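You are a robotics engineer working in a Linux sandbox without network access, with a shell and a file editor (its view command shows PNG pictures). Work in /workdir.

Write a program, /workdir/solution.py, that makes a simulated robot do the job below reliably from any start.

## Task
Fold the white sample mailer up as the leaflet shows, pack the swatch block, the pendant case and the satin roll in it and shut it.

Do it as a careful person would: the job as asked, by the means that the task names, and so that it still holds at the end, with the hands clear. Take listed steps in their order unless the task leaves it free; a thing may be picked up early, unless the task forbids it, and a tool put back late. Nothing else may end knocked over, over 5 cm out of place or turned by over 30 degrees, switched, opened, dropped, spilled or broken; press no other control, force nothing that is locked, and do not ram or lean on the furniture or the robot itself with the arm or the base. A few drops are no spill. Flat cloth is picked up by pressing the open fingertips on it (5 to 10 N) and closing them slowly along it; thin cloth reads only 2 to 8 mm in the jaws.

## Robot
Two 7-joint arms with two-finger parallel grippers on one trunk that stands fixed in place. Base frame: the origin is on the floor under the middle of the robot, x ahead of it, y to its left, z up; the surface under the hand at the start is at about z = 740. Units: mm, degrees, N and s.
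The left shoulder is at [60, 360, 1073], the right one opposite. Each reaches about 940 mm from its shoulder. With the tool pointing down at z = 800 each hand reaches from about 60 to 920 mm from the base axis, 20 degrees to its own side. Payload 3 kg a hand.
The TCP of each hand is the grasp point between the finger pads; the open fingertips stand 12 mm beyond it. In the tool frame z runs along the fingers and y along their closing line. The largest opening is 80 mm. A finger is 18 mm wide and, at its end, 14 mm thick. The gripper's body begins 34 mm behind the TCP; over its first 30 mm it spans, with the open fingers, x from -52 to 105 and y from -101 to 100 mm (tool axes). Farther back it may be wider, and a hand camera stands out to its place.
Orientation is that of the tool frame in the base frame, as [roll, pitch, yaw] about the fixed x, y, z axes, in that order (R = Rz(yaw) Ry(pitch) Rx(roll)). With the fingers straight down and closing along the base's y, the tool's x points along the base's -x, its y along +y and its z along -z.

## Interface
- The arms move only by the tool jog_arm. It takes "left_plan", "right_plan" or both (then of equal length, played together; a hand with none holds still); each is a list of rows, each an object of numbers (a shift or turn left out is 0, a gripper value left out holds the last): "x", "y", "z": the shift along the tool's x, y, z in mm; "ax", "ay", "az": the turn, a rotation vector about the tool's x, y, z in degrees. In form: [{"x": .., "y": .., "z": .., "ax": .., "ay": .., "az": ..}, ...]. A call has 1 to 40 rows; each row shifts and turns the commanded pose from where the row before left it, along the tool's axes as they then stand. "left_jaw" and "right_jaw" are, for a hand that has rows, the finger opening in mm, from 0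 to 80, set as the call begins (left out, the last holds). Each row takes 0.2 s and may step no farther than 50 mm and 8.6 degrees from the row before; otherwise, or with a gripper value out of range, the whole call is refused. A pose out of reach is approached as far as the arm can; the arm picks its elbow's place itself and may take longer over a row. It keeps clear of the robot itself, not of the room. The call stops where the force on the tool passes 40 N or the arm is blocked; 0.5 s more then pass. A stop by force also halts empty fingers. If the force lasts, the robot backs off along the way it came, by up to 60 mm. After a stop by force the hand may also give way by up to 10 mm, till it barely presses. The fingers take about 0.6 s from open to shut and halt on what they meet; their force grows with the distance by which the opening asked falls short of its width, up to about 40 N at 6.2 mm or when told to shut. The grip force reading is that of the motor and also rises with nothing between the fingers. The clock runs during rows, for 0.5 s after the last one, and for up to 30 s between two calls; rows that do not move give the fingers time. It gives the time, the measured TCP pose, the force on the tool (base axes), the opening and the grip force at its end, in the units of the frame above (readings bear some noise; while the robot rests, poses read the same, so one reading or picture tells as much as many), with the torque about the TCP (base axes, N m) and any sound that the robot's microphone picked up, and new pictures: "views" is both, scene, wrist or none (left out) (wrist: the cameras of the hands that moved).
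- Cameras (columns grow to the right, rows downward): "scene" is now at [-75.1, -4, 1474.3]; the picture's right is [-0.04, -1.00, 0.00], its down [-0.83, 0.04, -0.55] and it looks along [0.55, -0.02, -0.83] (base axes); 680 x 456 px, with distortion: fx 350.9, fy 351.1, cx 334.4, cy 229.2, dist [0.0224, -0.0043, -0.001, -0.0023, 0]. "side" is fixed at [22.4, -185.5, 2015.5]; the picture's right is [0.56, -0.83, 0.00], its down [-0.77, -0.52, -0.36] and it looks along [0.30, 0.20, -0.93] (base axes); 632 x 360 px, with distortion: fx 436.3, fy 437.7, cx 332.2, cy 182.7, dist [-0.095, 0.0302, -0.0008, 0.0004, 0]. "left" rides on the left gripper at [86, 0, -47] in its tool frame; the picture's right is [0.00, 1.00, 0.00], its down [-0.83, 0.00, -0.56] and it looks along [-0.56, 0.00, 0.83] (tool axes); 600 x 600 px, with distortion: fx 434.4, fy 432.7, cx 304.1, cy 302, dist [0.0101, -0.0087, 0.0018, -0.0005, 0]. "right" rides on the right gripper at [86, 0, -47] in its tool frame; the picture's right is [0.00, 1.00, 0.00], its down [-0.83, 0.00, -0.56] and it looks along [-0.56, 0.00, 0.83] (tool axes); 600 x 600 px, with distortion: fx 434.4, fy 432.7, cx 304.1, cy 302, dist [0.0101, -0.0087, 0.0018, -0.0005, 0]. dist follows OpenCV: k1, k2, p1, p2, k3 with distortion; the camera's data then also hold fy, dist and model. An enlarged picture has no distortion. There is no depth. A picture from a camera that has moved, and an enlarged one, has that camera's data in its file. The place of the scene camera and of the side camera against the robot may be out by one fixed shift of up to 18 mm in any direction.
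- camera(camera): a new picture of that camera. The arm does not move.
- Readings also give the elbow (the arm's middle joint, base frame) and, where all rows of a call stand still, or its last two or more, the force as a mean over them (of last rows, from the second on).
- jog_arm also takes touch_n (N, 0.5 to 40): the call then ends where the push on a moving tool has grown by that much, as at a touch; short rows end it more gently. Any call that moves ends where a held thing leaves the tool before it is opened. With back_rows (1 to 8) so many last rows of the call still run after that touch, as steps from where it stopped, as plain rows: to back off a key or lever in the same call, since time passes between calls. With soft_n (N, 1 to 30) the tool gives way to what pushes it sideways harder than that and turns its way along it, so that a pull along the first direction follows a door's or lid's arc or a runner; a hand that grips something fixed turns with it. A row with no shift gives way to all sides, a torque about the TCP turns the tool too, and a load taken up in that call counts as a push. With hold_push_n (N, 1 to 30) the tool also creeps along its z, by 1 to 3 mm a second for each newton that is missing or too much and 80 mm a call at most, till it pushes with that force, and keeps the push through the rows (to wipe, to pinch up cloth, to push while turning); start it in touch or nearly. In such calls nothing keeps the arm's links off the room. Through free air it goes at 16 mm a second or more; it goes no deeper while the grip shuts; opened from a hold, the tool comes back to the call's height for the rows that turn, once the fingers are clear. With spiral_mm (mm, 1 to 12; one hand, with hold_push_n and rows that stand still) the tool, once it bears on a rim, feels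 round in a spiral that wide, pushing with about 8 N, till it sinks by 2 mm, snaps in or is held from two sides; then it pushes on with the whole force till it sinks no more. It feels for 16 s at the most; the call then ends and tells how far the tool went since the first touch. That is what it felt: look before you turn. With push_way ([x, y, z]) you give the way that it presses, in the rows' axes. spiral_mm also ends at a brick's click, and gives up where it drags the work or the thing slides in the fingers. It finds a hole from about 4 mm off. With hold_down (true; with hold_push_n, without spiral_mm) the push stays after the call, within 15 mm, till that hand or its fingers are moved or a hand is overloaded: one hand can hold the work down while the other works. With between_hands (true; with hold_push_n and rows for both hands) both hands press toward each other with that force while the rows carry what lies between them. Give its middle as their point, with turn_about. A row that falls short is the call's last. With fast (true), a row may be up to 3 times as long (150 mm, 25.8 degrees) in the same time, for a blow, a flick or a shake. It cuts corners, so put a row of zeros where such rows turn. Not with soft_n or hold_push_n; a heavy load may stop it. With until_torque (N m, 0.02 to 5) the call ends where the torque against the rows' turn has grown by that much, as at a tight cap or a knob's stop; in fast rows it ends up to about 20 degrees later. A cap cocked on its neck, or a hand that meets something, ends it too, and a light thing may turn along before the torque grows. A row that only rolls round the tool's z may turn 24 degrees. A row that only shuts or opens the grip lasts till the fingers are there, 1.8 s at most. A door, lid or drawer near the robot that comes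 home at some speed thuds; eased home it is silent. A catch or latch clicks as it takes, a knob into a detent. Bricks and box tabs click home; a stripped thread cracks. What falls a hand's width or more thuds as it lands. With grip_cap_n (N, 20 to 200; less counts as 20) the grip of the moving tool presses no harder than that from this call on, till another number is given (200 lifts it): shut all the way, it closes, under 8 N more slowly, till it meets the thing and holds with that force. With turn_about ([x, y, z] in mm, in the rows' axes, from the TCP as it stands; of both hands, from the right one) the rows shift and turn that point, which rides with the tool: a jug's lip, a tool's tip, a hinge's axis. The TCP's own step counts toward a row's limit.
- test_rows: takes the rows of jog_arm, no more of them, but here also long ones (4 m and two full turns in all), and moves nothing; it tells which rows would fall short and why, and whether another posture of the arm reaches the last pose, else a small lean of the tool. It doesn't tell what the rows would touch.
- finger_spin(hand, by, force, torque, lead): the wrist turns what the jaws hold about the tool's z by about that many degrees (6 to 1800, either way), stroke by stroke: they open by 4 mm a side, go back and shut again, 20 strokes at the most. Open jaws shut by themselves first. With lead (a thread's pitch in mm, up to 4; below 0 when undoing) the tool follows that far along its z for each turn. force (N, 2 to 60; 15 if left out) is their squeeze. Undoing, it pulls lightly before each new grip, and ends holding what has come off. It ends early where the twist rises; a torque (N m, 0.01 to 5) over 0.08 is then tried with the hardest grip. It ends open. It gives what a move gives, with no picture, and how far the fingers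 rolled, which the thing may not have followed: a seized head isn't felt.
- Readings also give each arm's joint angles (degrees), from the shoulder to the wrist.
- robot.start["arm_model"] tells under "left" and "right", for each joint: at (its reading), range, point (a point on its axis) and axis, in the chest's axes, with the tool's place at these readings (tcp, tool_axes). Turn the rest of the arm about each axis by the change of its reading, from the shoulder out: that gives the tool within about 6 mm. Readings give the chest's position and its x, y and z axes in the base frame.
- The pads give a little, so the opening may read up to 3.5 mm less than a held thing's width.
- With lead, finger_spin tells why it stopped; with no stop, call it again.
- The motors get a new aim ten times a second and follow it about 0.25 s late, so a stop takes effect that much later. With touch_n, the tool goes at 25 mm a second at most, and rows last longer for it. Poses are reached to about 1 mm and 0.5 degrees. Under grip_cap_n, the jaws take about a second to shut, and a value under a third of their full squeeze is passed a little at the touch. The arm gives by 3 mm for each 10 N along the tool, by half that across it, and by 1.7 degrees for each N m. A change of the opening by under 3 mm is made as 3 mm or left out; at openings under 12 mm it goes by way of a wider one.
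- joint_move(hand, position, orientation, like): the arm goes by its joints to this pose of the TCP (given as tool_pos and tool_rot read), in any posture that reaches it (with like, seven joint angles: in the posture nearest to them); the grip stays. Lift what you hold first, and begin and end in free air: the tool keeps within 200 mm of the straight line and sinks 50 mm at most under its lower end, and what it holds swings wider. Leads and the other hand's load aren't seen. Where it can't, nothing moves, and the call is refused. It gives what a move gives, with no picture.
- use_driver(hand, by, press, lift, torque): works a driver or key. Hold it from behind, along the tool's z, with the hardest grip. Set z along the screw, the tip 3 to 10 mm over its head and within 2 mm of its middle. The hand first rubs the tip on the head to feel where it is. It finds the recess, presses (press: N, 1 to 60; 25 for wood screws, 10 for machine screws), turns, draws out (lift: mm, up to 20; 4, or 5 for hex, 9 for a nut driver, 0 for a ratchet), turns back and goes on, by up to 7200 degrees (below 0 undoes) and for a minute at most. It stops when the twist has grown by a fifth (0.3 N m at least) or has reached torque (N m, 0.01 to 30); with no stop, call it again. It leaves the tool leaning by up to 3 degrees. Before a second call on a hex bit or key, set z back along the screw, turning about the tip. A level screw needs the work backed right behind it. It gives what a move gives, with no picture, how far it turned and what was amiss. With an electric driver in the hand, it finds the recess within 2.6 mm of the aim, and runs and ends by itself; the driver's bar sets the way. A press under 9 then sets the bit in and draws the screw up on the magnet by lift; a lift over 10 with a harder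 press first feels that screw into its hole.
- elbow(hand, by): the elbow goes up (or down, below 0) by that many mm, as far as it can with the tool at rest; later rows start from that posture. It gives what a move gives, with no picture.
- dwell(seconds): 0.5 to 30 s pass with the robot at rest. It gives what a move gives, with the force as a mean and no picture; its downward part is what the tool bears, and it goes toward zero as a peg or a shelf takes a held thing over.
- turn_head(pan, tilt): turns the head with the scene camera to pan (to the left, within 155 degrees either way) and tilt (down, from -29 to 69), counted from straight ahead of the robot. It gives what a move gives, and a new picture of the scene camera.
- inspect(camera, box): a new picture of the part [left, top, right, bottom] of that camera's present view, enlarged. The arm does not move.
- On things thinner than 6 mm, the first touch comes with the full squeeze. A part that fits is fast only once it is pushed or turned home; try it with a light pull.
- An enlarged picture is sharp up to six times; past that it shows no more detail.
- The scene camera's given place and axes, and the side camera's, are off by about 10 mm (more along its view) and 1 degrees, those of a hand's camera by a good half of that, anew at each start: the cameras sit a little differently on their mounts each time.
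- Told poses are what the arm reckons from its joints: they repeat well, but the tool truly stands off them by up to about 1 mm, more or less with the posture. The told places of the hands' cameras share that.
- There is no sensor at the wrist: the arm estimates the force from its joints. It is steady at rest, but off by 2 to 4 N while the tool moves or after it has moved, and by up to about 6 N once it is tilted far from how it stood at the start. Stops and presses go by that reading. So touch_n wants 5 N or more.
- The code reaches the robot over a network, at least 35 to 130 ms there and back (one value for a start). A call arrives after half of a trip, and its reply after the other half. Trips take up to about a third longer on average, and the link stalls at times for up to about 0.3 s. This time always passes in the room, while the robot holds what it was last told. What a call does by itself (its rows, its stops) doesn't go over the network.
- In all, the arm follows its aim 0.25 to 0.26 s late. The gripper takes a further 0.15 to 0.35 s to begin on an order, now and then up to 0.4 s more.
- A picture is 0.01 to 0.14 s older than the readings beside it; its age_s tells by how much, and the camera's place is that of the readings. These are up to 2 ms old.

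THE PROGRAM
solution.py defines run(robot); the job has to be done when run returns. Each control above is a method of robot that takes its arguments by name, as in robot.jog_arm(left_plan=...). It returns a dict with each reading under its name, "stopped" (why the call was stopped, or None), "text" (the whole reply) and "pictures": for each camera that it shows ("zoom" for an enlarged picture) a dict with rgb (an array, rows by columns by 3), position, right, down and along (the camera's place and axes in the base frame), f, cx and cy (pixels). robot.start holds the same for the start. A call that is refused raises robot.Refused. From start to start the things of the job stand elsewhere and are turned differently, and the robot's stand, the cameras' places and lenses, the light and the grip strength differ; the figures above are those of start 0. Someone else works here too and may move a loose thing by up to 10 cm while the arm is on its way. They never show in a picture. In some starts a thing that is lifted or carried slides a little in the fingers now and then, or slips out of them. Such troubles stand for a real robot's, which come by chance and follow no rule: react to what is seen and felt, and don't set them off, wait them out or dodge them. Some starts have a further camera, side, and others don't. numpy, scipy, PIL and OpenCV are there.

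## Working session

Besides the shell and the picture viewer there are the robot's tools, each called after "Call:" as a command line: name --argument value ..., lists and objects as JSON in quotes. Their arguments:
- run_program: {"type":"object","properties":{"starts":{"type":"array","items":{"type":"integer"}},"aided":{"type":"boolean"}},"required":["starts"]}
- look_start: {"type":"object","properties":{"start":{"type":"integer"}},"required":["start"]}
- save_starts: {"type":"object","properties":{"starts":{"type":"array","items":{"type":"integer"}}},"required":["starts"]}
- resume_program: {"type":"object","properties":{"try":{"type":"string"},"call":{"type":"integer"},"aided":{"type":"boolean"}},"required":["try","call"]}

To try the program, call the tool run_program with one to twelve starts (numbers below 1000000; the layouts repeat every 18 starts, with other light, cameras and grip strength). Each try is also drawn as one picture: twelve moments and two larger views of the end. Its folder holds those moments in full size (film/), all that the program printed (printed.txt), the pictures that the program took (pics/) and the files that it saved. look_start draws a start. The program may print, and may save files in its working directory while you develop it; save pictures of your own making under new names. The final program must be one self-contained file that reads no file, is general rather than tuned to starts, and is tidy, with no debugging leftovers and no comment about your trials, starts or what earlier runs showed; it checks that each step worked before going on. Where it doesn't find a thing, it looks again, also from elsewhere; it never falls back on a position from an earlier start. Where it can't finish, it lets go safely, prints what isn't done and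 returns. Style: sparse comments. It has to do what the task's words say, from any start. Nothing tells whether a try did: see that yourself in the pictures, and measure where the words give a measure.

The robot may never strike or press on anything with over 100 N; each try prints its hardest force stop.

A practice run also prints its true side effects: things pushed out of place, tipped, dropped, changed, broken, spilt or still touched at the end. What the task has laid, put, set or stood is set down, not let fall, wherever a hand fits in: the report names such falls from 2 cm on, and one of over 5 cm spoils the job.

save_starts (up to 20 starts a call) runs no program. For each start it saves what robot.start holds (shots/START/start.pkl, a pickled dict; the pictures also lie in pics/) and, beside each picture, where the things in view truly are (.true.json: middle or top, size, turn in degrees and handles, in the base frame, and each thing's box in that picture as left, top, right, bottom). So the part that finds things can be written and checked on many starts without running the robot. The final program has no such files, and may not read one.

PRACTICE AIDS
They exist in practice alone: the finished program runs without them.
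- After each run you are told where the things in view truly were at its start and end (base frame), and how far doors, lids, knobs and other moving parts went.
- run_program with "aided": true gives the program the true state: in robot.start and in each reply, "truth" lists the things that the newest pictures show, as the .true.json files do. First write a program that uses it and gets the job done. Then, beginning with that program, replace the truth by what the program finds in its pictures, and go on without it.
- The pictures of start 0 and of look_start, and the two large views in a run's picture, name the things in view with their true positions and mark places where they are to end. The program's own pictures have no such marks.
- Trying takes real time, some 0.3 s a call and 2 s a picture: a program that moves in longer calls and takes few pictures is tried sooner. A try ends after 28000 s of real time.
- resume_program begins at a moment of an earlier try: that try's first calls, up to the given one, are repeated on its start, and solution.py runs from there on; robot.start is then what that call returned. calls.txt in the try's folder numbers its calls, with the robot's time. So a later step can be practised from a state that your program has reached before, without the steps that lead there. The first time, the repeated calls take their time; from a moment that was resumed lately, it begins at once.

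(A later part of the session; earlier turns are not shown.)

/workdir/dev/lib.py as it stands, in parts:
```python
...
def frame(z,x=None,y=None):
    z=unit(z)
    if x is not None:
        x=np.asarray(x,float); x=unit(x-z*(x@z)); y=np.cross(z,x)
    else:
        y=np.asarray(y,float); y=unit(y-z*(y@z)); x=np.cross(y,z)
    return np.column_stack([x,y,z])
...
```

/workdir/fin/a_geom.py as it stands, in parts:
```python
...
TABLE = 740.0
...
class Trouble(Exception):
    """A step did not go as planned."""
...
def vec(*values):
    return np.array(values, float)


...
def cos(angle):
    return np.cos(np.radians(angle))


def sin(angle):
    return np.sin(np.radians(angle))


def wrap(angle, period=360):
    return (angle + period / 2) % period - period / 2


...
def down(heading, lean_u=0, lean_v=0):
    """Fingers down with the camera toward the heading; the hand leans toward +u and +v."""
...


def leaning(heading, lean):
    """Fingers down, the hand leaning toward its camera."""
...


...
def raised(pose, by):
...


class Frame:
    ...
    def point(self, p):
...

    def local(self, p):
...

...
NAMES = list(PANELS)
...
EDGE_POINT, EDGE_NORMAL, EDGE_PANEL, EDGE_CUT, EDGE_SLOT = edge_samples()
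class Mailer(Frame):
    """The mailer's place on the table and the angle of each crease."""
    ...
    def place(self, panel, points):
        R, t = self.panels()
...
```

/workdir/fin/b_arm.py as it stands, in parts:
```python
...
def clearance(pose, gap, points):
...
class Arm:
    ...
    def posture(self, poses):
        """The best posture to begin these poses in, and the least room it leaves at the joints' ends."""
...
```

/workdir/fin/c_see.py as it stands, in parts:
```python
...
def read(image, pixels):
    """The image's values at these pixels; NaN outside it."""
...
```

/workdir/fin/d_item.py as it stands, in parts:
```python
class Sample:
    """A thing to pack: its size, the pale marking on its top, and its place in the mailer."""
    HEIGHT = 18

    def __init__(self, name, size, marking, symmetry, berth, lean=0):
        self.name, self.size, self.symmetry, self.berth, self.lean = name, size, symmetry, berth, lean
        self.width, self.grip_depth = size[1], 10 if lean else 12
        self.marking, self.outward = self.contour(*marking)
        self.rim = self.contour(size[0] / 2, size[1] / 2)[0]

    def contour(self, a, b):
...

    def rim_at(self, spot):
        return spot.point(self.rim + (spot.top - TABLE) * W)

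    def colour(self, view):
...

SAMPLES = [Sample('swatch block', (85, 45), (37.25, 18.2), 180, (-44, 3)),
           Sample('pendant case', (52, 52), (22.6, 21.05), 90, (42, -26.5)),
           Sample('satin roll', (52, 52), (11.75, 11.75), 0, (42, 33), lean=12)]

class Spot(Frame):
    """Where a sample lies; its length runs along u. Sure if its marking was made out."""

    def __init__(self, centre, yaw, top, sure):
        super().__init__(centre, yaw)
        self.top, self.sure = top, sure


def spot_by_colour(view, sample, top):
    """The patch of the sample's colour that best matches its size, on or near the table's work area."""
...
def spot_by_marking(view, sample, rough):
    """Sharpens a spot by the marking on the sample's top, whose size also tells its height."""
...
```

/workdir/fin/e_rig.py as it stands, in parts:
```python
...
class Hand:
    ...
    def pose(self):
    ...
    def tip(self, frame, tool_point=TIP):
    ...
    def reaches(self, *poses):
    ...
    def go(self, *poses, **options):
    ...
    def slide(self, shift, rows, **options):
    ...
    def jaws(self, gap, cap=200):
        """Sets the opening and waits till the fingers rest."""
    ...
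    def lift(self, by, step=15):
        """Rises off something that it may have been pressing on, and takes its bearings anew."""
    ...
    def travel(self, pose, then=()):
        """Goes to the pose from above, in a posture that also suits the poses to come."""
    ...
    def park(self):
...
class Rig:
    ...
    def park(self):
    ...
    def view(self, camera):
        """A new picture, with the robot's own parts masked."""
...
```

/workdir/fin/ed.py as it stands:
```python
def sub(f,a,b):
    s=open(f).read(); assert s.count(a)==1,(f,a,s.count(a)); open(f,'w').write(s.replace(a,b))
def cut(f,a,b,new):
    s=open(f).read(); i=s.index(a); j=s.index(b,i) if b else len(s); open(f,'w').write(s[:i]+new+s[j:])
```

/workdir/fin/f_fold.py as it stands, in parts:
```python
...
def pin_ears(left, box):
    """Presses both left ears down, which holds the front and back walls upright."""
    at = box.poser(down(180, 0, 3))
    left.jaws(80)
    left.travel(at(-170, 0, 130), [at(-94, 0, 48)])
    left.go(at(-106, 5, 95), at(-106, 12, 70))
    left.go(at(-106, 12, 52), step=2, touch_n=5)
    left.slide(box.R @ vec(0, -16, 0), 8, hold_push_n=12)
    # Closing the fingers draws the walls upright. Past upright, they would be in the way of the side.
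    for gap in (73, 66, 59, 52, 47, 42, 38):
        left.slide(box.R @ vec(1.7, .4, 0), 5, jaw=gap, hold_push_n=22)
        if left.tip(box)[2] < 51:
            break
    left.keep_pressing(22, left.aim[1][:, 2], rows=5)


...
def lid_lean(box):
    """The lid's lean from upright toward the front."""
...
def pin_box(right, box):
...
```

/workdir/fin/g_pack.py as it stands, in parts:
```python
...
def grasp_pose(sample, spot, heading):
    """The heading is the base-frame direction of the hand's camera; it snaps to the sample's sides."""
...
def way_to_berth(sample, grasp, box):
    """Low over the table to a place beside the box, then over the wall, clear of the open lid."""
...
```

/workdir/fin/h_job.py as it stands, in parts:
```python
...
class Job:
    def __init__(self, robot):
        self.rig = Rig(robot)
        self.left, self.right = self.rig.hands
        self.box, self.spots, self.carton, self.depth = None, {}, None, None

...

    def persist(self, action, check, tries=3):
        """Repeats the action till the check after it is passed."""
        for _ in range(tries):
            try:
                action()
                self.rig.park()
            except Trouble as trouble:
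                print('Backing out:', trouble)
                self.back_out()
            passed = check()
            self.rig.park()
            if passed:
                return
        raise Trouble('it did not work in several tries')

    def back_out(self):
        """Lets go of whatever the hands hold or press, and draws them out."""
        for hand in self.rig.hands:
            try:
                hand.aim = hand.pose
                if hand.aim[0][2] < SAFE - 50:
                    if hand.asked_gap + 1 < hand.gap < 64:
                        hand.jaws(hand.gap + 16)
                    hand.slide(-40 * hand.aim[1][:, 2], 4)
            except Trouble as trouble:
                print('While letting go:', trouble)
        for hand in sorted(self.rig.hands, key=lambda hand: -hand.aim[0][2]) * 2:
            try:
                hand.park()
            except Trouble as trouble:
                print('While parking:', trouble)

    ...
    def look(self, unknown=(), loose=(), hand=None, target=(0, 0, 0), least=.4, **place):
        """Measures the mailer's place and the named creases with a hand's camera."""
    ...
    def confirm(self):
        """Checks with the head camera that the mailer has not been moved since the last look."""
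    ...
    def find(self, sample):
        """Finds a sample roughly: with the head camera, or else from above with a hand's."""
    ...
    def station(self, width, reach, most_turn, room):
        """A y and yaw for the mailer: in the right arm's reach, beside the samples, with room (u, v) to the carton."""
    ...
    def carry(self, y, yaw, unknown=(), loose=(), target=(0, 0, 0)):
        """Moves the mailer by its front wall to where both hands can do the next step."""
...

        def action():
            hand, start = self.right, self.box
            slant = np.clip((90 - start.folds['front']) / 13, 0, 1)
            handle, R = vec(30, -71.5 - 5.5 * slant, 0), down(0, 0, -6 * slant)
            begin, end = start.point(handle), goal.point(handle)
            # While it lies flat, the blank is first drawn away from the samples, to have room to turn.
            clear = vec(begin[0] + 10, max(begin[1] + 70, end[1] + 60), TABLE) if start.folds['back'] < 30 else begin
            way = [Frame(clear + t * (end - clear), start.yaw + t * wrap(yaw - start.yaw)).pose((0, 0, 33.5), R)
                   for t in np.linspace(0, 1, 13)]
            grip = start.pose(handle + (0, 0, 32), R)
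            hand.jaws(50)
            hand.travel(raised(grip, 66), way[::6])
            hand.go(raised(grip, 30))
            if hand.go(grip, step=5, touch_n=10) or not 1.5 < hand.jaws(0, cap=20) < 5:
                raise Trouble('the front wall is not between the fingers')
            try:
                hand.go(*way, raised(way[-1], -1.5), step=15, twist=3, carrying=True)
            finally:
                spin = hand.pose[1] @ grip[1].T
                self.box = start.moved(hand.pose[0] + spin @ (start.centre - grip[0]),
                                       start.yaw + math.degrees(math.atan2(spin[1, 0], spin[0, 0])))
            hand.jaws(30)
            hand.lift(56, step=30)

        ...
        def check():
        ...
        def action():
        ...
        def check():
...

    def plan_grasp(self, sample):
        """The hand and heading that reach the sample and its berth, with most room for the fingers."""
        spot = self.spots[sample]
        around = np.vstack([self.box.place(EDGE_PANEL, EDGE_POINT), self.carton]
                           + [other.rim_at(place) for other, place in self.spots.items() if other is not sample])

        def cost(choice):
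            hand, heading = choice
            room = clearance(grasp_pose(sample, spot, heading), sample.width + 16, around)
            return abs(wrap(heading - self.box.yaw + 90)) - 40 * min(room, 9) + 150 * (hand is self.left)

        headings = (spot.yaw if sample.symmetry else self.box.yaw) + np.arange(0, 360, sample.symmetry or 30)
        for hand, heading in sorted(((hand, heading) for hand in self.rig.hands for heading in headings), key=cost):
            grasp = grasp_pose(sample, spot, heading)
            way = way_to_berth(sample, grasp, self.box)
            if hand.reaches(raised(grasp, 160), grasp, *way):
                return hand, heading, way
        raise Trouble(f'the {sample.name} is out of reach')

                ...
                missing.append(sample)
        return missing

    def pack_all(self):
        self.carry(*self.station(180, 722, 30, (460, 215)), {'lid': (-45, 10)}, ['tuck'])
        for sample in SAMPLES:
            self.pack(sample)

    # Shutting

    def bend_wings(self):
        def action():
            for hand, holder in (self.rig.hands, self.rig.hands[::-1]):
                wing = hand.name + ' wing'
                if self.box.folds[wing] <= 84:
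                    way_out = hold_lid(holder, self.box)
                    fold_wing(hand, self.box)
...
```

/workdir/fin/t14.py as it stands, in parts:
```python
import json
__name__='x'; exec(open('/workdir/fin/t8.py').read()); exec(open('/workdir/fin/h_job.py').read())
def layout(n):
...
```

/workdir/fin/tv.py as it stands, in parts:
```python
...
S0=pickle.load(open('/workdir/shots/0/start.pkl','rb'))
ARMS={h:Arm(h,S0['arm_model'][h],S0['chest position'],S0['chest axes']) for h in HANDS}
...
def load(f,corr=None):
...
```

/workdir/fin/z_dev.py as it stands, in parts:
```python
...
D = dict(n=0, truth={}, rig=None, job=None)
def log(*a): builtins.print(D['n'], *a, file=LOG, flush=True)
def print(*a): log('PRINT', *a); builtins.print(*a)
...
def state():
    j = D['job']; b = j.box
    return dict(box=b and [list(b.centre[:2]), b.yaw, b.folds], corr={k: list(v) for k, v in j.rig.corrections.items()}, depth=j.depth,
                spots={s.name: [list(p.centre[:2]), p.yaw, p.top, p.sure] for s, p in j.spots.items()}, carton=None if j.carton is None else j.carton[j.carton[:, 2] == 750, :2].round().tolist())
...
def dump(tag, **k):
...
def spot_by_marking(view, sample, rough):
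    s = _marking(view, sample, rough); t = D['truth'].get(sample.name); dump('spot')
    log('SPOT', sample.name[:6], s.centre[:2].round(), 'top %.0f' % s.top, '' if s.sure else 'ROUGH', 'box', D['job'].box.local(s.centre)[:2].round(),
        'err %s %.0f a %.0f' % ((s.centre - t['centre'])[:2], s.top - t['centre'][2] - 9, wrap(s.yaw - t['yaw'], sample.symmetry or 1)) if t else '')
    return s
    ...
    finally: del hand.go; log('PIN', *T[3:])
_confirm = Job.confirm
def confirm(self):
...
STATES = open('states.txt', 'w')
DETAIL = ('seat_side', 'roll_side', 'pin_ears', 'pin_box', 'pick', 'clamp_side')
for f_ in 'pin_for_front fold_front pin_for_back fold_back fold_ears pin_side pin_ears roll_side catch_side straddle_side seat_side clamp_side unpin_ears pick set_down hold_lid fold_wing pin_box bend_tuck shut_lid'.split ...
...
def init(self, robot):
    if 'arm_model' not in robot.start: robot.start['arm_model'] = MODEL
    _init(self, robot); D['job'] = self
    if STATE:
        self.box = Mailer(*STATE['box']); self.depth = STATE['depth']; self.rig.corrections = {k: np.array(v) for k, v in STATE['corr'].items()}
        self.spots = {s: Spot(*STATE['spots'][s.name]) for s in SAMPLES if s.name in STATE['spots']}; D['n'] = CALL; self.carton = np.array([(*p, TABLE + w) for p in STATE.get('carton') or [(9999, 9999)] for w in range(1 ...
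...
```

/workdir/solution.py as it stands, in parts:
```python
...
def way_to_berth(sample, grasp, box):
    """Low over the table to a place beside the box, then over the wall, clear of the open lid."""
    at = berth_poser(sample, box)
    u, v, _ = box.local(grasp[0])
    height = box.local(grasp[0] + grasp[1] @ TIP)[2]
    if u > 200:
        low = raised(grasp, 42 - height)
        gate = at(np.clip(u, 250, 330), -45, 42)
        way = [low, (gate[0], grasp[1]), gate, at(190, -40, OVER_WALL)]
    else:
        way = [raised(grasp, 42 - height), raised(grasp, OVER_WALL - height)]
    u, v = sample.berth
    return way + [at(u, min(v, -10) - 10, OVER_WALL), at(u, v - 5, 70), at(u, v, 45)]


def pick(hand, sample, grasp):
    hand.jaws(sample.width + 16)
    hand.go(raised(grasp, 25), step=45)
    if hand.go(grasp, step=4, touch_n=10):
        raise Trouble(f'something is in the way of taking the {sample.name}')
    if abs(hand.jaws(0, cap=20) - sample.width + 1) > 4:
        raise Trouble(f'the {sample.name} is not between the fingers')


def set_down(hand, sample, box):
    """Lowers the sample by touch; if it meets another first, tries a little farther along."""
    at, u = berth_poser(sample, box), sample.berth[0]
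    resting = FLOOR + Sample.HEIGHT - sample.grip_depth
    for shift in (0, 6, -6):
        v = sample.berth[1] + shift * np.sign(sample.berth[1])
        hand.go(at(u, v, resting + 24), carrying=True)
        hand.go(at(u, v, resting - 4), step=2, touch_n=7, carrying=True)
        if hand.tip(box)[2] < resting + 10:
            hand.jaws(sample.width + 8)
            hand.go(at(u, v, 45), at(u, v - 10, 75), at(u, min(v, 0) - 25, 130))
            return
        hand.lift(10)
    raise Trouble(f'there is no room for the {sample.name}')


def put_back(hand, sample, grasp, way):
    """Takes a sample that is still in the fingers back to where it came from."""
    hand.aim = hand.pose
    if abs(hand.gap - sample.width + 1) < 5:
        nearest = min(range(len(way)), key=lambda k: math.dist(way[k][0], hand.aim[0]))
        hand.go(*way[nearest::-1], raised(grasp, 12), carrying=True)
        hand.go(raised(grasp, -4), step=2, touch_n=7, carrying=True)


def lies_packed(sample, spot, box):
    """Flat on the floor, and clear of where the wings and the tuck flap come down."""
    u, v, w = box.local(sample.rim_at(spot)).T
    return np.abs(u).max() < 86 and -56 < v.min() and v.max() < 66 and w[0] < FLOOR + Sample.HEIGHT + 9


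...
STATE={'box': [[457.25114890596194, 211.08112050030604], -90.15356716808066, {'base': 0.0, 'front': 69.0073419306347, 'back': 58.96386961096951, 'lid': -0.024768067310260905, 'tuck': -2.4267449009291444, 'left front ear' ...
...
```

```bash
cd /workdir/fin; cat > /tmp/e.py <<'EOF'
from ed import *
sub('f_fold.py',"""    for gap in (73, 66, 59, 52, 47, 42, 38):
        left.slide(box.R @ vec(1.7, .4, 0), 5, jaw=gap, hold_push_n=22)
        if left.tip(box)[2] < 51:""","""    for gap in (73, 66, 59, 53, 49, 45, 41, 37):
        left.slide(box.R @ vec(1.6, .4, 0), 5, jaw=gap, hold_push_n=22)
        if left.tip(box)[2] < 51.6:""")
EOF
PYTHONPATH=. python3 /tmp/e.py; cat tv.py | head -30; ls ../shots/12 ../shots/12/pics; grep -l plan_grasp t*.py; python3 - <<'EOF'
import json,glob
for n in range(18):
    T={}
    for f in glob.glob(f'/workdir/shots/{n}/pics/*.true.json'):
        d=json.load(open(f))
        for t in (d if isinstance(d,list) else d.get('things',d)): T[t['name']]=t
    print(n,*[(k[:3],[round(x) for x in T[k]['centre'][:2]],round(T[k]['yaw'])) for k in ('swatch block','pendant case','satin roll','sample board','mailing box') if k in T], T['sample board'].get('size') if n==0 else '')
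EOF
```

```text
import pickle,glob,sys,time,os
for f in ('a_geom','b_arm','c_see','d_item'): exec(open(f'/workdir/fin/{f}.py').read())
np.set_printoptions(precision=2,suppress=True,linewidth=200)
S0=pickle.load(open('/workdir/shots/0/start.pkl','rb'))
ARMS={h:Arm(h,S0['arm_model'][h],S0['chest position'],S0['chest axes']) for h in HANDS}
TN={'front':'front wall','back':'back wall','lid':'lid','tuck':'tuck flap'}
for s in HANDS: TN.update({s+' front ear':s+' front ear',s+' back ear':s+' back ear',s+' wing':s+' lid wing',s+' outer':s+' outer wall',s+' roof':s+' wall top',s+' inner':s+' inner wall'})
def mkview(pic,last,cam,corr=np.zeros(6)):
    v=View(pic,corr)
    for h in HANDS:
        p=np.array(last[h+'_tool_pos']); R=Rotation.from_euler('xyz',last[h+'_tool_rot'],degrees=True).as_matrix()
        B=hand_boxes(last[h+'_finger_gap'])
        for c in (B[:4] if h==cam else B): v.hide_hull(p+c@R.T)
        if h!=cam: v.hide_spheres(*ARMS[h].spheres(np.radians(last[h+'_joint angles'])))
    return v
def load(f,corr=None):
    d=pickle.load(open(f,'rb')); d['view']=mkview(d['pic'],d['last'],d['hand'],corr[d['hand']] if corr else np.zeros(6))
    m=d['truth']['m']; d['true']=Mailer(m['centre'],m['yaw'],{k:d['truth']['m '+n]['now'] for k,n in TN.items() if 'm '+n in d['truth']})
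    d['fresh']=[k for k,n in TN.items() if 'm '+n in d['truth'] and d['truth']['m '+n]['time']>=d['last']['time']-.5]
    return d
def draw(v,m,z=1):
    im=v.rgb.copy(); im[v.hidden>0]*=.6; im=cv2.resize(im,None,fx=z,fy=z,interpolation=cv2.INTER_CUBIC).clip(0,255).astype(np.uint8)
    _,_,P,O,_=visible_edges(v,m); f,n,s=find_edges(v,v.channel(0),P,O,2)
    for p,k in zip(v.project(P),s):
        if np.isfinite(k): cv2.circle(im,tuple(int(x) for x in (p+.5)*z*8-4),10,(0,255,0) if k>.5 else (255,160,0) if k>0 else (255,0,0),-1,cv2.LINE_AA,3)
    return im
def show(ims,c=3):
    from PIL import Image
    h,w=ims[0].shape[:2]; o=Image.new('RGB',(w*min(c,len(ims)),h*((len(ims)+c-1)//c)))
    for i,m in enumerate(ims): o.paste(Image.fromarray(m),(i%c*w,i//c*h))
../shots/12:
pics
start.pkl

../shots/12/pics:
000_left.json
000_left.png
000_left.true.json
000_right.json
000_right.png
000_right.true.json
000_scene.json
000_scene.png
000_scene.true.json
000_side.json
000_side.png
000_side.true.json
0 ('swa', [543, -210], -82) ('pen', [458, -217], -89) ('sat', [373, -224], -85) ('sam', [458, -217], -85) [120.0, 260.0, 9.0]
1 ('swa', [283, -301], 128) ('pen', [352, -251], 121) ('sat', [422, -202], 125) ('sam', [352, -251], 125) ('mai', [690, -374], 93) 
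2 ('swa', [436, -219], -139) ('pen', [384, -152], -146) ('sat', [332, -85], -142) ('mai', [741, -187], -83) 
3 ('swa', [497, -161], 12) ('pen', [510, -245], 5) ('sat', [522, -329], 9) 
4 ('swa', [496, -192], 135) ('pen', [559, -135], 128) ('sat', [622, -78], 132) ('sam', [559, -135], 132) 
5 ('swa', [413, -383], -161) ('pen', [389, -302], -168) ('sat', [365, -220], -164) ('sam', [389, -302], -164) ('mai', [785, -315], 89) 
6 ('swa', [524, -168], -88) ('pen', [439, -167], -95) ('sat', [354, -166], -91) ('sam', [439, -167], -91) 
7 ('swa', [334, -51], 41) ('pen', [387, -118], 34) ('sat', [440, -185], 38) ('sam', [387, -118], 38) ('mai', [763, -214], 166) 
8 ('swa', [483, -194], -78) ('pen', [399, -208], -85) ('sat', [315, -221], -81) ('sam', [399, -208], -81) 
9 ('swa', [398, -305], 80) ('pen', [481, -324], 73) ('sat', [564, -344], 77) ('sam', [481, -324], 77) 
10 ('swa', [347, -269], 23) ('pen', [377, -348], 16) ('sat', [407, -428], 20) ('sam', [377, -348], 20) 
11 ('swa', [536, -131], -83) ('pen', [451, -137], -90) ('sat', [366, -144], -86) ('sam', [451, -137], -86) 
12 ('swa', [328, -416], 140) ('pen', [385, -353], 133) ('sat', [443, -291], 137) ('sam', [385, -353], 137) 
13 ('swa', [400, -334], -171) ('pen', [391, -250], -178) ('sat', [382, -165], -174) ('sam', [391, -250], -174) 
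14 ('swa', [416, -168], 108) ('pen', [498, -146], 101) ('sat', [580, -124], 105) ('sam', [498, -146], 105) 
15 ('swa', [280, -282], 98) ('pen', [364, -275], 91) ('sat', [449, -268], 95) ('sam', [364, -275], 95) 
16 ('swa', [445, -101], -11) ('pen', [424, -184], -18) ('sat', [403, -266], -14) ('sam', [424, -184], -14) 
17 ('swa', [504, -56], -5) ('pen', [492, -140], -12) ('sat', [479, -225], -8) ('sam', [492, -140], -8) 
```

```bash
cd /workdir/fin; cat > t17.py <<'EOF'
exec(open('/workdir/fin/tv.py').read())
for f in ('e_rig','f_fold','g_pack','h_job'): exec(open(f'/workdir/fin/{f}.py').read())
box=Mailer((465,207),-93); s=SAMPLES[0]; spot=Spot((328,-416),140,767,True); A=ARMS['right']
for h in (140,320):
    g=grasp_pose(s,spot,h); way=way_to_berth(s,g,box)
    print(h,[round(A.posture([p])[0]) for p in [raised(g,160),raised(g,100),g,*way]], round(A.posture([raised(g,160),g,*way])[0]), round(A.posture([raised(g,100),g,*way])[0]))
    print(np.degrees(A.posture([raised(g,160)])[1]), np.degrees(A.posture([g])[1]),np.degrees(A.posture([way[-1]])[1]))
print(np.degrees(A.limits))
EOF
python3 t17.py
```

```text
140 [-135, -225, 1, -47, 23, 22, 41, 26, 23, 21] -135 -225
[ -3.65 -37.75 -11.62 174.   -10.88  40.8   35.42] [-17.24  12.66  13.02 173.25  26.92  -6.25   8.72] [57.88 53.81 -2.37 77.15  2.53 49.1  57.84]
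320 [-122, -213, -3, -98, 22, 22, 41, 26, 23, 21] -122 -213
[   1.01  -38.33  -18.15  174.    -16.94   41.54 -140.54] [  -8.62   12.23   -7.19  174.    -13.79   -6.37 -141.91] [57.88 53.81 -2.37 77.15  2.53 49.1  57.84]
[[-164.  164.]
 [ -99.   99.]
 [-164.  164.]
 [  56.  174.]
 [-164.  164.]
 [ -33.  179.]
 [-209.  119.]]
```

```bash
cd /workdir; grep -E "set_down|pick" runs/113_start0/log.txt; sed -n 372,378p runs/113_start0/calls.txt | cut -c1-250; ls runs/113_start0 | grep -v pkl; grep -l "set_down\|lean" dev/*.py | head; grep -E "SPOT" runs/113_start0/log.txt | tail -4
```

```text
295 > pick right swatch block
300   < pick None ('r', [404.6, 98.9, 14.7], 44.5)
303 > set_down right swatch block
319 > pick right pendant case
324   < pick None ('r', [417.1, 14.1, 14.6], 50.4)
327 > set_down right pendant case
343 > pick right satin roll
348   < pick None ('r', [427.8, -69.2, 17.8], 51.0)
351 > set_down right satin roll
372 694.1 s jog_arm
373 695.9 s jog_arm
374 698.6 s jog_arm
375 700.2 s jog_arm
376 702.5 s jog_arm
377 704.9 s jog_arm
378 706.8 s jog_arm
calls.txt
film
film.png
log.txt
pics
printed.txt
solution.py
states.txt
dev/e10.py
dev/e12.py
dev/e26.py
dev/lib.py
dev/s_back.py
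dev/s_pack.py
dev/t2.py
343 SPOT satin  [ 374. -222.] top 768  box [428. -69.] err [0.8 2.2] 1 a -0
359 SPOT swatch [469. 244.] top 765  box [-43.   2.] err [-1.5  0.4] 4 a -0
359 SPOT pendan [435. 162.] top 764  box [ 41. -28.] err [-1.   1.3] 3 a 0
359 SPOT satin  [495. 160.] top 766  box [40. 33.] err [-2.7  1.9] 5 a 0
```

```bash
cd /workdir/fin; cp g_pack.py /tmp/g_old.py; cat > g_pack.py <<'EOF'
# ---------------------------------------------------------------- packing

FLOOR = 3
OVER_WALL = 76


class Grip:
    """A way to take a sample. Toward the heading the hand has its camera, leans, and is off the middle."""

    def __init__(self, sample, hand, heading, lean, shift, spare):
        self.sample, self.hand, self.heading, self.lean, self.shift = sample, hand, heading, lean, shift
        self.gap, self.depth = sample.width + spare, 10 if lean else 12

    def at(self, frame, point, heading):
        return frame.pose(point + self.shift * vec(cos(heading), sin(heading), 0), leaning(heading, self.lean))

    def on(self, spot, back=0):
        """The pose that takes the sample, square to its sides, or one so much farther back."""
        heading = self.heading - spot.yaw
        if self.sample.symmetry:
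            heading -= wrap(heading, self.sample.symmetry)
        p, R = self.at(spot, (0, 0, spot.top - TABLE - self.depth), heading)
        return p - back * R[:, 2], R

    def poser(self, box):
        return lambda u, v, w: self.at(box, (u, v, w), -90)

    def way(self, spot, box):
        """Low over the table to a place beside the box, then over the wall, clear of the open lid."""
        at, grasp = self.poser(box), self.on(spot)
        height, u = spot.top - TABLE - self.depth, box.local(spot.centre)[0]
        low = raised(grasp, max(42 - height, 15))
        if u > 200:
            gate = at(np.clip(u, 250, 330), -45, 42)
            way = [low, (gate[0], grasp[1]), gate, at(190, -40, OVER_WALL)]
        else:
            way = [low, raised(grasp, OVER_WALL - height)]
        u, v = self.sample.berth
        return way + [at(u, min(v, -10) - 10, OVER_WALL), at(u, v - 5, 70), at(u, v, 45)]


def pick(grip, spot):
    hand, sample, grasp = grip.hand, grip.sample, grip.on(spot)
    hand.jaws(grip.gap)
    hand.go(raised(grasp, 55), raised(grasp, 25), step=45, **({'touch_n': 10} if grip.gap < sample.width + 16 else {}))
    if hand.go(grasp, step=4, touch_n=10):
        raise Trouble(f'something is in the way of taking the {sample.name}')
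    if abs(hand.jaws(0, cap=20) - sample.width + 1) > 4:
        raise Trouble(f'the {sample.name} is not between the fingers')


def set_down(grip, box):
    """Lowers the sample by touch; if it meets another first, tries a little farther along."""
    hand, sample, at = grip.hand, grip.sample, grip.poser(box)
    u, resting = sample.berth[0], FLOOR + Sample.HEIGHT - grip.depth
    for shift in (0, 6, -6):
        v = sample.berth[1] + shift * np.sign(sample.berth[1])
        hand.go(at(u, v, resting + 24), carrying=True)
        hand.go(at(u, v, resting - 4), step=2, touch_n=7, carrying=True)
        if hand.tip(box)[2] < resting + 10:
            hand.jaws(sample.width + 8)
            hand.go(at(u, v, 45), at(u, v - 10, 75), at(u, min(v, 0) - 25, 130))
            return
        hand.lift(10)
    raise Trouble(f'there is no room for the {sample.name}')


def put_back(grip, spot, way):
    """Takes a sample that is still in the fingers back to where it came from."""
    hand, grasp = grip.hand, grip.on(spot)
    hand.aim = hand.pose
    if abs(hand.gap - grip.sample.width + 1) < 5:
        nearest = min(range(len(way)), key=lambda k: math.dist(way[k][0], hand.aim[0]))
        hand.go(*way[nearest::-1], raised(grasp, 12), carrying=True)
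        hand.go(raised(grasp, -4), step=2, touch_n=7, carrying=True)


def lies_packed(sample, spot, box):
    """Flat on the floor, and clear of where the wings and the tuck flap come down."""
    u, v, w = box.local(sample.top_at(spot)).T
    return np.abs(u).max() < 86 and -56 < v.min() and v.max() < 66 and w[0] < FLOOR + Sample.HEIGHT + 9


EOF
cat > /tmp/e.py <<'EOF'
from ed import *
sub('g_pack.py',"""    hand.go(raised(grasp, 55), raised(grasp, 25), step=45, **({'touch_n': 10} if grip.gap < sample.width + 16 else {}))
    if hand.go(grasp, step=4, touch_n=10):""","""    hand.go(raised(grasp, 48), step=45)
    if hand.go(grasp, step=5, touch_n=10):""")
sub('d_item.py',"""    def __init__(self, name, size, marking, symmetry, berth, lean=0):
        self.name, self.size, self.symmetry, self.berth, self.lean = name, size, symmetry, berth, lean
        self.width, self.grip_depth = size[1], 10 if lean else 12
        self.marking, self.outward = self.contour(*marking)
        self.rim = self.contour(size[0] / 2, size[1] / 2)[0]
""","""    def __init__(self, name, size, marking, symmetry, berth, holds):
        self.name, self.size, self.width, self.symmetry = name, size, size[1], symmetry
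        self.berth, self.holds = berth, holds
        self.marking, self.outward = self.contour(*marking)
        self.top = np.vstack([share * self.contour(size[0] / 2, size[1] / 2)[0] for share in (1, .7, .4)])
""")
sub('d_item.py',"""    def rim_at(self, spot):
        return spot.point(self.rim + (spot.top - TABLE) * W)
""","""    def top_at(self, spot):
        return spot.point(self.top + (spot.top - TABLE) * W)
""")
sub('d_item.py','''"""A thing to pack: its size, the pale marking on its top, and its place in the mailer."""''','''"""A thing to pack: its size, the pale marking on its top, its place in the mailer, and holds (lean, shift)."""''')
cut('d_item.py',"SAMPLES = [","class Spot","""SAMPLES = [Sample('swatch block', (85, 45), (37.25, 18.2), 180, (-44, 3), [(0, 0), (12, 0), (0, 24), (12, -24)]),
           Sample('pendant case', (52, 52), (22.6, 21.05), 90, (42, -26.5), [(0, 0), (12, 0)]),
           Sample('satin roll', (52, 52), (11.75, 11.75), 0, (42, 33), [(12, 0)])]


""")
cut('h_job.py',"    def plan_grasp","    # Shutting",'''    def room(self, grip):
        """How near the open hand comes to anything else."""
        around = [other.top_at(spot) for other, spot in self.spots.items() if other is not grip.sample]
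        around += [self.box.place(EDGE_PANEL, EDGE_POINT), self.carton]
        return clearance(grip.on(self.spots[grip.sample]), grip.gap, np.vstack(around))

    def plan_grip(self, sample):
        """The plainest grip that reaches the sample and its berth, with room for the fingers."""
        def cost(grip):
            awkward = 150 * (grip.hand is self.left) + 4 * grip.lean + 8 * abs(grip.shift) - 20 * grip.gap
            return abs(wrap(grip.heading - self.box.yaw + 90)) + awkward - 250 * math.sqrt(min(self.room(grip), 9))

        spot = self.spots[sample]
        headings = (spot.yaw if sample.symmetry else self.box.yaw) + np.arange(0, 360, sample.symmetry or 30)
        grips = [min((Grip(sample, hand, heading, *hold, spare) for spare in (16, 8)), key=cost)
                 for hand in self.rig.hands for heading in headings for hold in sample.holds]
        for grip in sorted(grips, key=cost):
            if grip.hand.reaches(grip.on(spot, 160), grip.on(spot, 80), grip.on(spot), *grip.way(spot, self.box)):
                return grip
        raise Trouble(f'the {sample.name} is out of reach')

    def sight(self, view):
        """Notes where the samples in view lie, and tells which these are."""
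        rough = {sample: spot_by_colour(view, sample, TABLE + 24) for sample in SAMPLES}
        seen = {sample: spot_by_marking(view, sample, spot) for sample, spot in rough.items() if spot}
        self.spots |= seen
        return list(seen)

    def approach(self, sample):
        """Hovers over the sample till two looks agree on where it lies and on the room round it."""
        self.find(sample)
        for _ in range(4):
            grip, spot = self.plan_grip(sample), self.spots[sample]
            hand, room = grip.hand, self.room(grip)
            self.rig.hands[hand is self.left].park()
            hand.jaws(80)
            hand.travel(grip.on(spot, 160), [grip.on(spot), *grip.way(spot, self.box)])
            for back, tolerance in ((100, 40), (None, 8)):
                if sample not in self.sight(self.rig.view(hand.name)):
                    self.find(sample)
                    break
                before, spot = spot, self.spots[sample]
                if math.dist(spot.centre, before.centre) > tolerance or self.room(grip) < min(room, 6) - 2:
                    break
                if back is None:
                    return grip, spot
                hand.go(grip.on(spot, back), step=45)
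        raise Trouble(f'the {sample.name} cannot be made out')

    def pack(self, sample):
        grip, spot = self.approach(sample)
        pick(grip, spot)
        way = grip.way(spot, self.box)
        try:
            grip.hand.go(*way[:-4], carrying=True)
            self.confirm()
            grip.hand.go(*way[-4:], carrying=True)
            set_down(grip, self.box)
        except Trouble:
            put_back(grip, spot, way)
            raise

    def unpacked(self):
        """The samples that are not yet packed, and with them those that may be in their way."""
        seen = self.sight(self.look({'lid': (-45, 10)}, ['tuck']))
        self.rig.park()
        packed = [sample for sample in seen if lies_packed(sample, self.spots[sample], self.box)]
        if len(packed) < len(SAMPLES):
            packed = [sample for sample in packed
                      if math.dist(self.box.local(self.spots[sample].centre)[:2], sample.berth) < 13]
        return [sample for sample in SAMPLES if sample not in packed]

    def pack_all(self):
        """Takes the samples in their order, but leaves one for later after two tries."""
        tries, todo = dict.fromkeys(SAMPLES, 0), SAMPLES
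        while todo:
            sample = min(todo, key=lambda sample: tries[sample] // 2)
            if tries[sample] == 4:
                raise Trouble(f'the {sample.name} cannot be packed')
            tries[sample] += 1
            self.carry(*self.station(180, 722, 30, (460, 215)), {'lid': (-45, 10)}, ['tuck'])
            self.attempt(lambda: self.pack(sample))
            todo = self.unpacked()

''')
cut('h_job.py',"    def persist","    def back_out",'''    def attempt(self, action):
        try:
            action()
            self.rig.park()
        except Trouble as trouble:
            print('Backing out:', trouble)
            self.back_out()

    def persist(self, action, check):
        """Repeats the action till the check after it is passed."""
        for _ in range(3):
            self.attempt(action)
            passed = check()
            self.rig.park()
            if passed:
                return
        raise Trouble('it did not work in several tries')

''')
EOF
PYTHONPATH=. python3 /tmp/e.py; grep -n "rim_at\|grip_depth\|\.lean\b" [a-h]_*.py
```

```text
g_pack.py:11:        self.sample, self.hand, self.heading, self.lean, self.shift = sample, hand, heading, lean, shift
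g_pack.py:15:        return frame.pose(point + self.shift * vec(cos(heading), sin(heading), 0), leaning(heading, self.lean))
h_job.py:307:            awkward = 150 * (grip.hand is self.left) + 4 * grip.lean + 8 * abs(grip.shift) - 20 * grip.gap
```

```bash
cd /workdir/fin; cat > /tmp/e.py <<'EOF'
from ed import *
sub('h_job.py',"- 20 * grip.gap","- 30 * grip.gap")
sub('h_job.py',"""            self.carry(*self.station(180, 722, 30, (460, 215)), {'lid': (-45, 10)}, ['tuck'])
            self.attempt""","""            self.keep_station()
            self.attempt""")
sub('h_job.py',"""        tries, todo = dict.fromkeys(SAMPLES, 0), SAMPLES
""","""        self.place = self.station(180, 722, 30, (460, 215))
        tries, todo = dict.fromkeys(SAMPLES, 0), SAMPLES
""")
sub('h_job.py',"""    def room(self, grip):""","""    def keep_station(self):
        self.carry(*self.place, {'lid': (-45, 20)}, ['tuck'])

    def room(self, grip):""")
sub('h_job.py',"self.box, self.spots, self.carton, self.depth = None, {}, None, None","self.box, self.spots, self.carton, self.depth, self.place = None, {}, None, None, None")
sub('h_job.py',"""        def action():
            for hand, holder in""","""        def action():
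            self.keep_station()
            for hand, holder in""")
sub('h_job.py',"""        def action():
            pin_box(self.right, self.box)
""","""        def action():
            if lid_lean(self.box) < 10:
                self.keep_station()
            pin_box(self.right, self.box)
""")
sub('z_dev.py',"depth=j.depth,","depth=j.depth, place=j.place,")
sub('z_dev.py',"self.depth = STATE['depth'];","self.depth = STATE['depth']; self.place = STATE.get('place') or (self.box.centre[1], self.box.yaw);")
sub('z_dev.py',"_confirm = Job.confirm","""_plan = Job.plan_grip
def plan_grip(self, sample):
    g = _plan(self, sample); log('GRIP', sample.name[:6], g.hand.name, round(g.heading), g.lean, g.shift, g.gap, 'room %.1f' % self.room(g)); return g
Job.plan_grip = plan_grip
_down = set_down
def set_down(grip, box):
    hand = grip.hand; jaws = hand.jaws
    def g(*a, **k): log('DOWN', hand.tip(box).round(1), hand.gap); return jaws(*a, **k)
    hand.jaws = g
    try: _down(grip, box)
    finally: del hand.jaws
_confirm = Job.confirm""")
sub('z_dev.py',"    log('SPOT', sample.name[:6]","    if not s.sure or t and t['n'] == D['n'] and (math.dist(s.centre[:2], t['centre'][:2]) > 4 or abs(s.top - t['centre'][2] - 9) > 5) or D['pic'][0] == 'left': log('SPOT', sample.name[:6]")
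sub('z_dev.py',"t = D['truth'].get(sample.name); dump('spot')","t = D['truth'].get(sample.name)\n    if sample is SAMPLES[0] or not s.sure: dump('spot')")
sub('z_dev.py',"'pin_box', 'pick', 'clamp_side')","'pin_box', 'clamp_side')")
EOF
PYTHONPATH=. python3 /tmp/e.py
cat > t17.py <<'EOF'
exec(open('/workdir/fin/tv.py').read())
for f in ('e_rig','f_fold','g_pack','h_job'): exec(open(f'/workdir/fin/{f}.py').read())
import json
from multiprocessing import Pool
class R: pass
rb=R(); rb.start=S0
def true(n):
    T={}
    for f in glob.glob(f'/workdir/shots/{n}/pics/*.true.json'):
        d=json.load(open(f))
        for t in (d if isinstance(d,list) else d.get('things',d)): T[t['name']]=t
    return T
def one(a):
    n,seed=a; T=true(n); j=Job(rb); rng=np.random.default_rng(seed*100+n); x=T['white sample mailer']['centre'][0]
    j.depth=np.clip(460,x-15,x+105); j.carton=np.full((1,3),9999.)
    j.spots={s:Spot(T[s.name]['centre'],T[s.name]['yaw'],767,True) for s in SAMPLES}
    y,yaw=j.station(180,722,30,(460,215)); j.box=Mailer((j.depth,y),yaw,dict.fromkeys(NAMES[1:],90)|{'lid':-15,'tuck':0,'left wing':0,'right wing':0}); o=[]
    for s in SAMPLES:
        if seed:
            a=rng.uniform(0,360); p=j.spots[s]; j.spots[s]=Spot(p.centre+rng.uniform(40,100)*vec(cos(a),sin(a),0),p.yaw+rng.uniform(-25,25),760,True)
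        t=time.time()
        try: g=j.plan_grip(s); o.append(f'{g.hand.name[0]} {wrap(g.heading):.0f} {g.lean} {g.shift} {g.gap-s.width} r{j.room(g):.0f} {time.time()-t:.0f}s')
        except Trouble: o.append(f'NONE {j.spots[s].centre[:2].round()} {j.spots[s].yaw:.0f}')
        j.spots[s]=Spot(j.box.point((*s.berth,0)),yaw+90,761,True)
    return n,seed,round(j.depth),round(y),o
with Pool(4) as p:
    for r in p.map(one,[(n,0) for n in range(18)]): print(*r)
    L=p.map(one,[(n,k) for n in range(18) for k in range(1,6)])
    for r in L:
        if 'NONE' in str(r): print(*r)
    print(len(L))
EOF
nproc; time OMP_NUM_THREADS=1 python3 t17.py
```

```text
2
0 0 460 200 ['r 98 0 0 16 r8 0s', 'r -179 0 0 16 r46 0s', 'r 120 12 0 16 r211 1s']
1 0 460 200 ['l 128 0 0 16 r8 1s', 'r -59 12 0 16 r9 2s', 'r -180 12 0 16 r193 0s']
2 0 460 200 ['r -139 0 0 16 r8 0s', 'r 124 0 0 16 r46 0s', 'r -180 12 0 16 r86 0s']
3 0 460 200 ['r -168 0 0 16 r8 0s', 'r -175 0 0 16 r8 0s', 'r -180 12 0 16 r288 0s']
4 0 495 200 ['r 135 0 0 16 r8 0s', 'r -142 0 0 16 r44 0s', 'r -180 12 0 16 r36 0s']
5 0 460 200 ['r -161 0 0 16 r8 0s', 'r -168 0 0 16 r8 0s', 'r 120 12 0 16 r210 1s']
6 0 460 200 ['r 92 0 0 16 r8 0s', 'r 175 0 0 16 r46 0s', 'r 150 12 0 16 r153 1s']
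7 0 460 204 ['r -139 0 0 16 r8 0s', 'r 124 0 0 16 r44 0s', 'r -180 12 0 16 r177 0s']
8 0 460 200 ['r 102 0 0 16 r8 0s', 'r -175 0 0 16 r46 0s', 'r 90 12 0 16 r198 2s']
9 0 460 200 ['r -100 0 0 16 r8 0s', 'r 163 0 0 16 r44 0s', 'r -180 12 0 16 r302 0s']
10 0 460 200 ['l -157 0 0 16 r8 1s', 'r -74 12 0 16 r25 2s', 'r -120 12 0 16 r458 2s']
11 0 460 200 ['r 97 0 0 16 r8 0s', 'r -180 0 0 16 r46 0s', 'r 150 12 0 16 r130 0s']
12 0 460 200 ['r -40 12 0 16 r7 2s', 'r -137 0 0 16 r44 0s', 'r 150 12 0 16 r257 1s']
13 0 460 200 ['r -171 0 0 16 r8 0s', 'r -178 0 0 16 r8 0s', 'r 150 12 0 16 r150 1s']
14 0 460 200 ['r 108 0 0 16 r8 0s', 'r -169 0 0 16 r44 0s', 'r -180 12 0 16 r82 0s']
15 0 430 200 ['l 98 0 0 16 r8 1s', 'l -179 0 0 16 r44 1s', 'r -180 12 0 16 r234 0s']
16 0 460 200 ['r 169 0 0 16 r8 0s', 'r 162 0 0 16 r8 0s', 'r 120 12 0 16 r245 1s']
17 0 531 187 ['r 175 0 0 16 r8 0s', 'r 168 0 0 16 r8 0s', 'r -180 12 0 16 r203 0s']
12 2 460 200 ['NONE [ 276. -441.] 139', 'r -155 0 0 16 r44 0s', 'r -180 12 0 16 r253 0s']
12 3 460 200 ['NONE [ 269. -435.] 143', 'r 121 0 0 16 r20 0s', 'r -180 12 0 16 r246 0s']
13 2 460 200 ['NONE [ 352. -401.] -176', 'l -161 0 0 16 r18 1s', 'r 150 12 0 16 r187 1s']
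13 3 460 200 ['NONE [ 354. -384.] -157', 'r 83 0 0 16 r10 1s', 'r -180 12 0 16 r106 0s']
90
real	0m58.138s
user	1m50.174s
sys	0m0.101s
```

```bash
cd /workdir/fin; cat > t18.py <<'EOF'
exec(open('/workdir/fin/tv.py').read())
for f in ('e_rig','f_fold','g_pack','h_job'): exec(open(f'/workdir/fin/{f}.py').read())
box=Mailer((460,200),-90); s=SAMPLES[0]
for c,yaw in (((352,-401),-176),((276,-441),139)):
  spot=Spot(c,yaw,760,True)
  for hand,h,lean in (('right',yaw+180,12),('right',yaw+180,22),('left',yaw,0),('left',yaw,12)):
    A=ARMS[hand]; g=Grip(s,None,h,lean,0,16); P=[g.on(spot,160),g.on(spot,80),g.on(spot),*g.way(spot,box)]
    print(hand,h,lean,[round(A.posture([p])[0]) for p in P],[round(A.posture(P[:k])[0]) for k in range(1,len(P)+1)])
    print([round(np.degrees(A.posture([p])[1][6])) for p in P])
EOF
python3 t18.py
```

```text
right 4 12 [14, 10, 11, 8, 30, 21, 36, 36, 33, 32] [14, 10, 10, 9, 9, -553, -553, -553, -553, -553]
[-183, -186, -173, -184, -159, 73, 70, 67, 69, 69]
right 4 22 [24, 20, 17, 15, 36, 24, 33, 40, 38, 36] [24, 20, 17, 15, 15, 15, 4, -823, -823, -823]
[-185, -185, -178, -183, -163, -181, 81, 76, 75, 73]
left -176 0 [-653, -626, -528, -578, 58, 58, 37, 18, 21, 22] [-653, -653, -918, -918, -918, -918, -918, -918, -918, -918]
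[72, 72, 73, 72, 56, 53, 46, 16, 15, 13]
left -176 12 [-300, -361, -571, -500, 50, 53, 33, 14, 17, 18] [-300, -361, -573, -573, -573, -573, -573, -573, -573, -573]
[79, 79, 79, 78, 69, 66, 70, 55, 50, 47]
right 319 12 [3, -72, 0, -120, 27, 21, 36, 36, 33, 32] [3, -72, -72, -117, -117, -117, -117, -117, -117, -117]
[-159, -163, -182, -173, -133, 73, 70, 67, 69, 69]
right 319 22 [14, 8, 6, 4, 30, 24, 33, 40, 38, 36] [14, 8, 6, 4, 4, 4, 2, -1013, -1076, -1091]
[-168, -171, -178, -175, -145, -181, 81, 76, 75, 73]
left 139 0 [-793, -710, -1068, -730, 58, 58, 37, 18, 21, 22] [-793, -967, -1068, -1068, -1068, -1068, -1068, -1068, -1068, -1068]
[34, 34, 34, 34, 15, 53, 46, 16, 15, 13]
left 139 12 [9, 2, -440, -350, 48, 53, 33, 14, 17, 18] [9, 2, -440, -440, -440, -440, -440, -440, -440, -440]
[40, 38, 38, 37, 32, 66, 70, 55, 50, 47]
```

```bash
cd /workdir/fin; cat > /tmp/e.py <<'EOF'
from ed import *
sub('g_pack.py',"""            way = [low, (gate[0], grasp[1]), gate, at(190, -40, OVER_WALL)]
""","""            # The hand turns the way round that its wrist allows.
            first = 40 + 40 * self.hand.side
            halfway = leaning((first + (self.heading - first) % 360 + (box.yaw - 90) % 360) / 2, self.lean)
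            way = [low, (gate[0], grasp[1]), (gate[0], halfway), gate, at(190, -40, OVER_WALL)]
""")
EOF
PYTHONPATH=. python3 /tmp/e.py; OMP_NUM_THREADS=1 python3 t17.py | tail -8; ./mk
```

```text
13 0 460 200 ['r -171 0 0 16 r8 0s', 'r -178 0 0 16 r8 0s', 'r 150 12 0 16 r150 1s']
14 0 460 200 ['r 108 0 0 16 r8 0s', 'r -169 0 0 16 r44 0s', 'r -180 12 0 16 r82 0s']
15 0 430 200 ['l 98 0 0 16 r8 1s', 'l -179 0 0 16 r44 1s', 'r -180 12 0 16 r234 0s']
16 0 460 200 ['r 169 0 0 16 r8 0s', 'r 162 0 0 16 r8 0s', 'r 120 12 0 16 r245 1s']
17 0 531 187 ['r 175 0 0 16 r8 0s', 'r 168 0 0 16 r8 0s', 'r -180 12 0 16 r203 0s']
12 2 460 200 ['NONE [ 276. -441.] 139', 'r -155 0 0 16 r44 0s', 'r -180 12 0 16 r253 0s']
12 3 460 200 ['NONE [ 269. -435.] 143', 'r 121 0 0 16 r20 0s', 'r -180 12 0 16 r246 0s']
90
```

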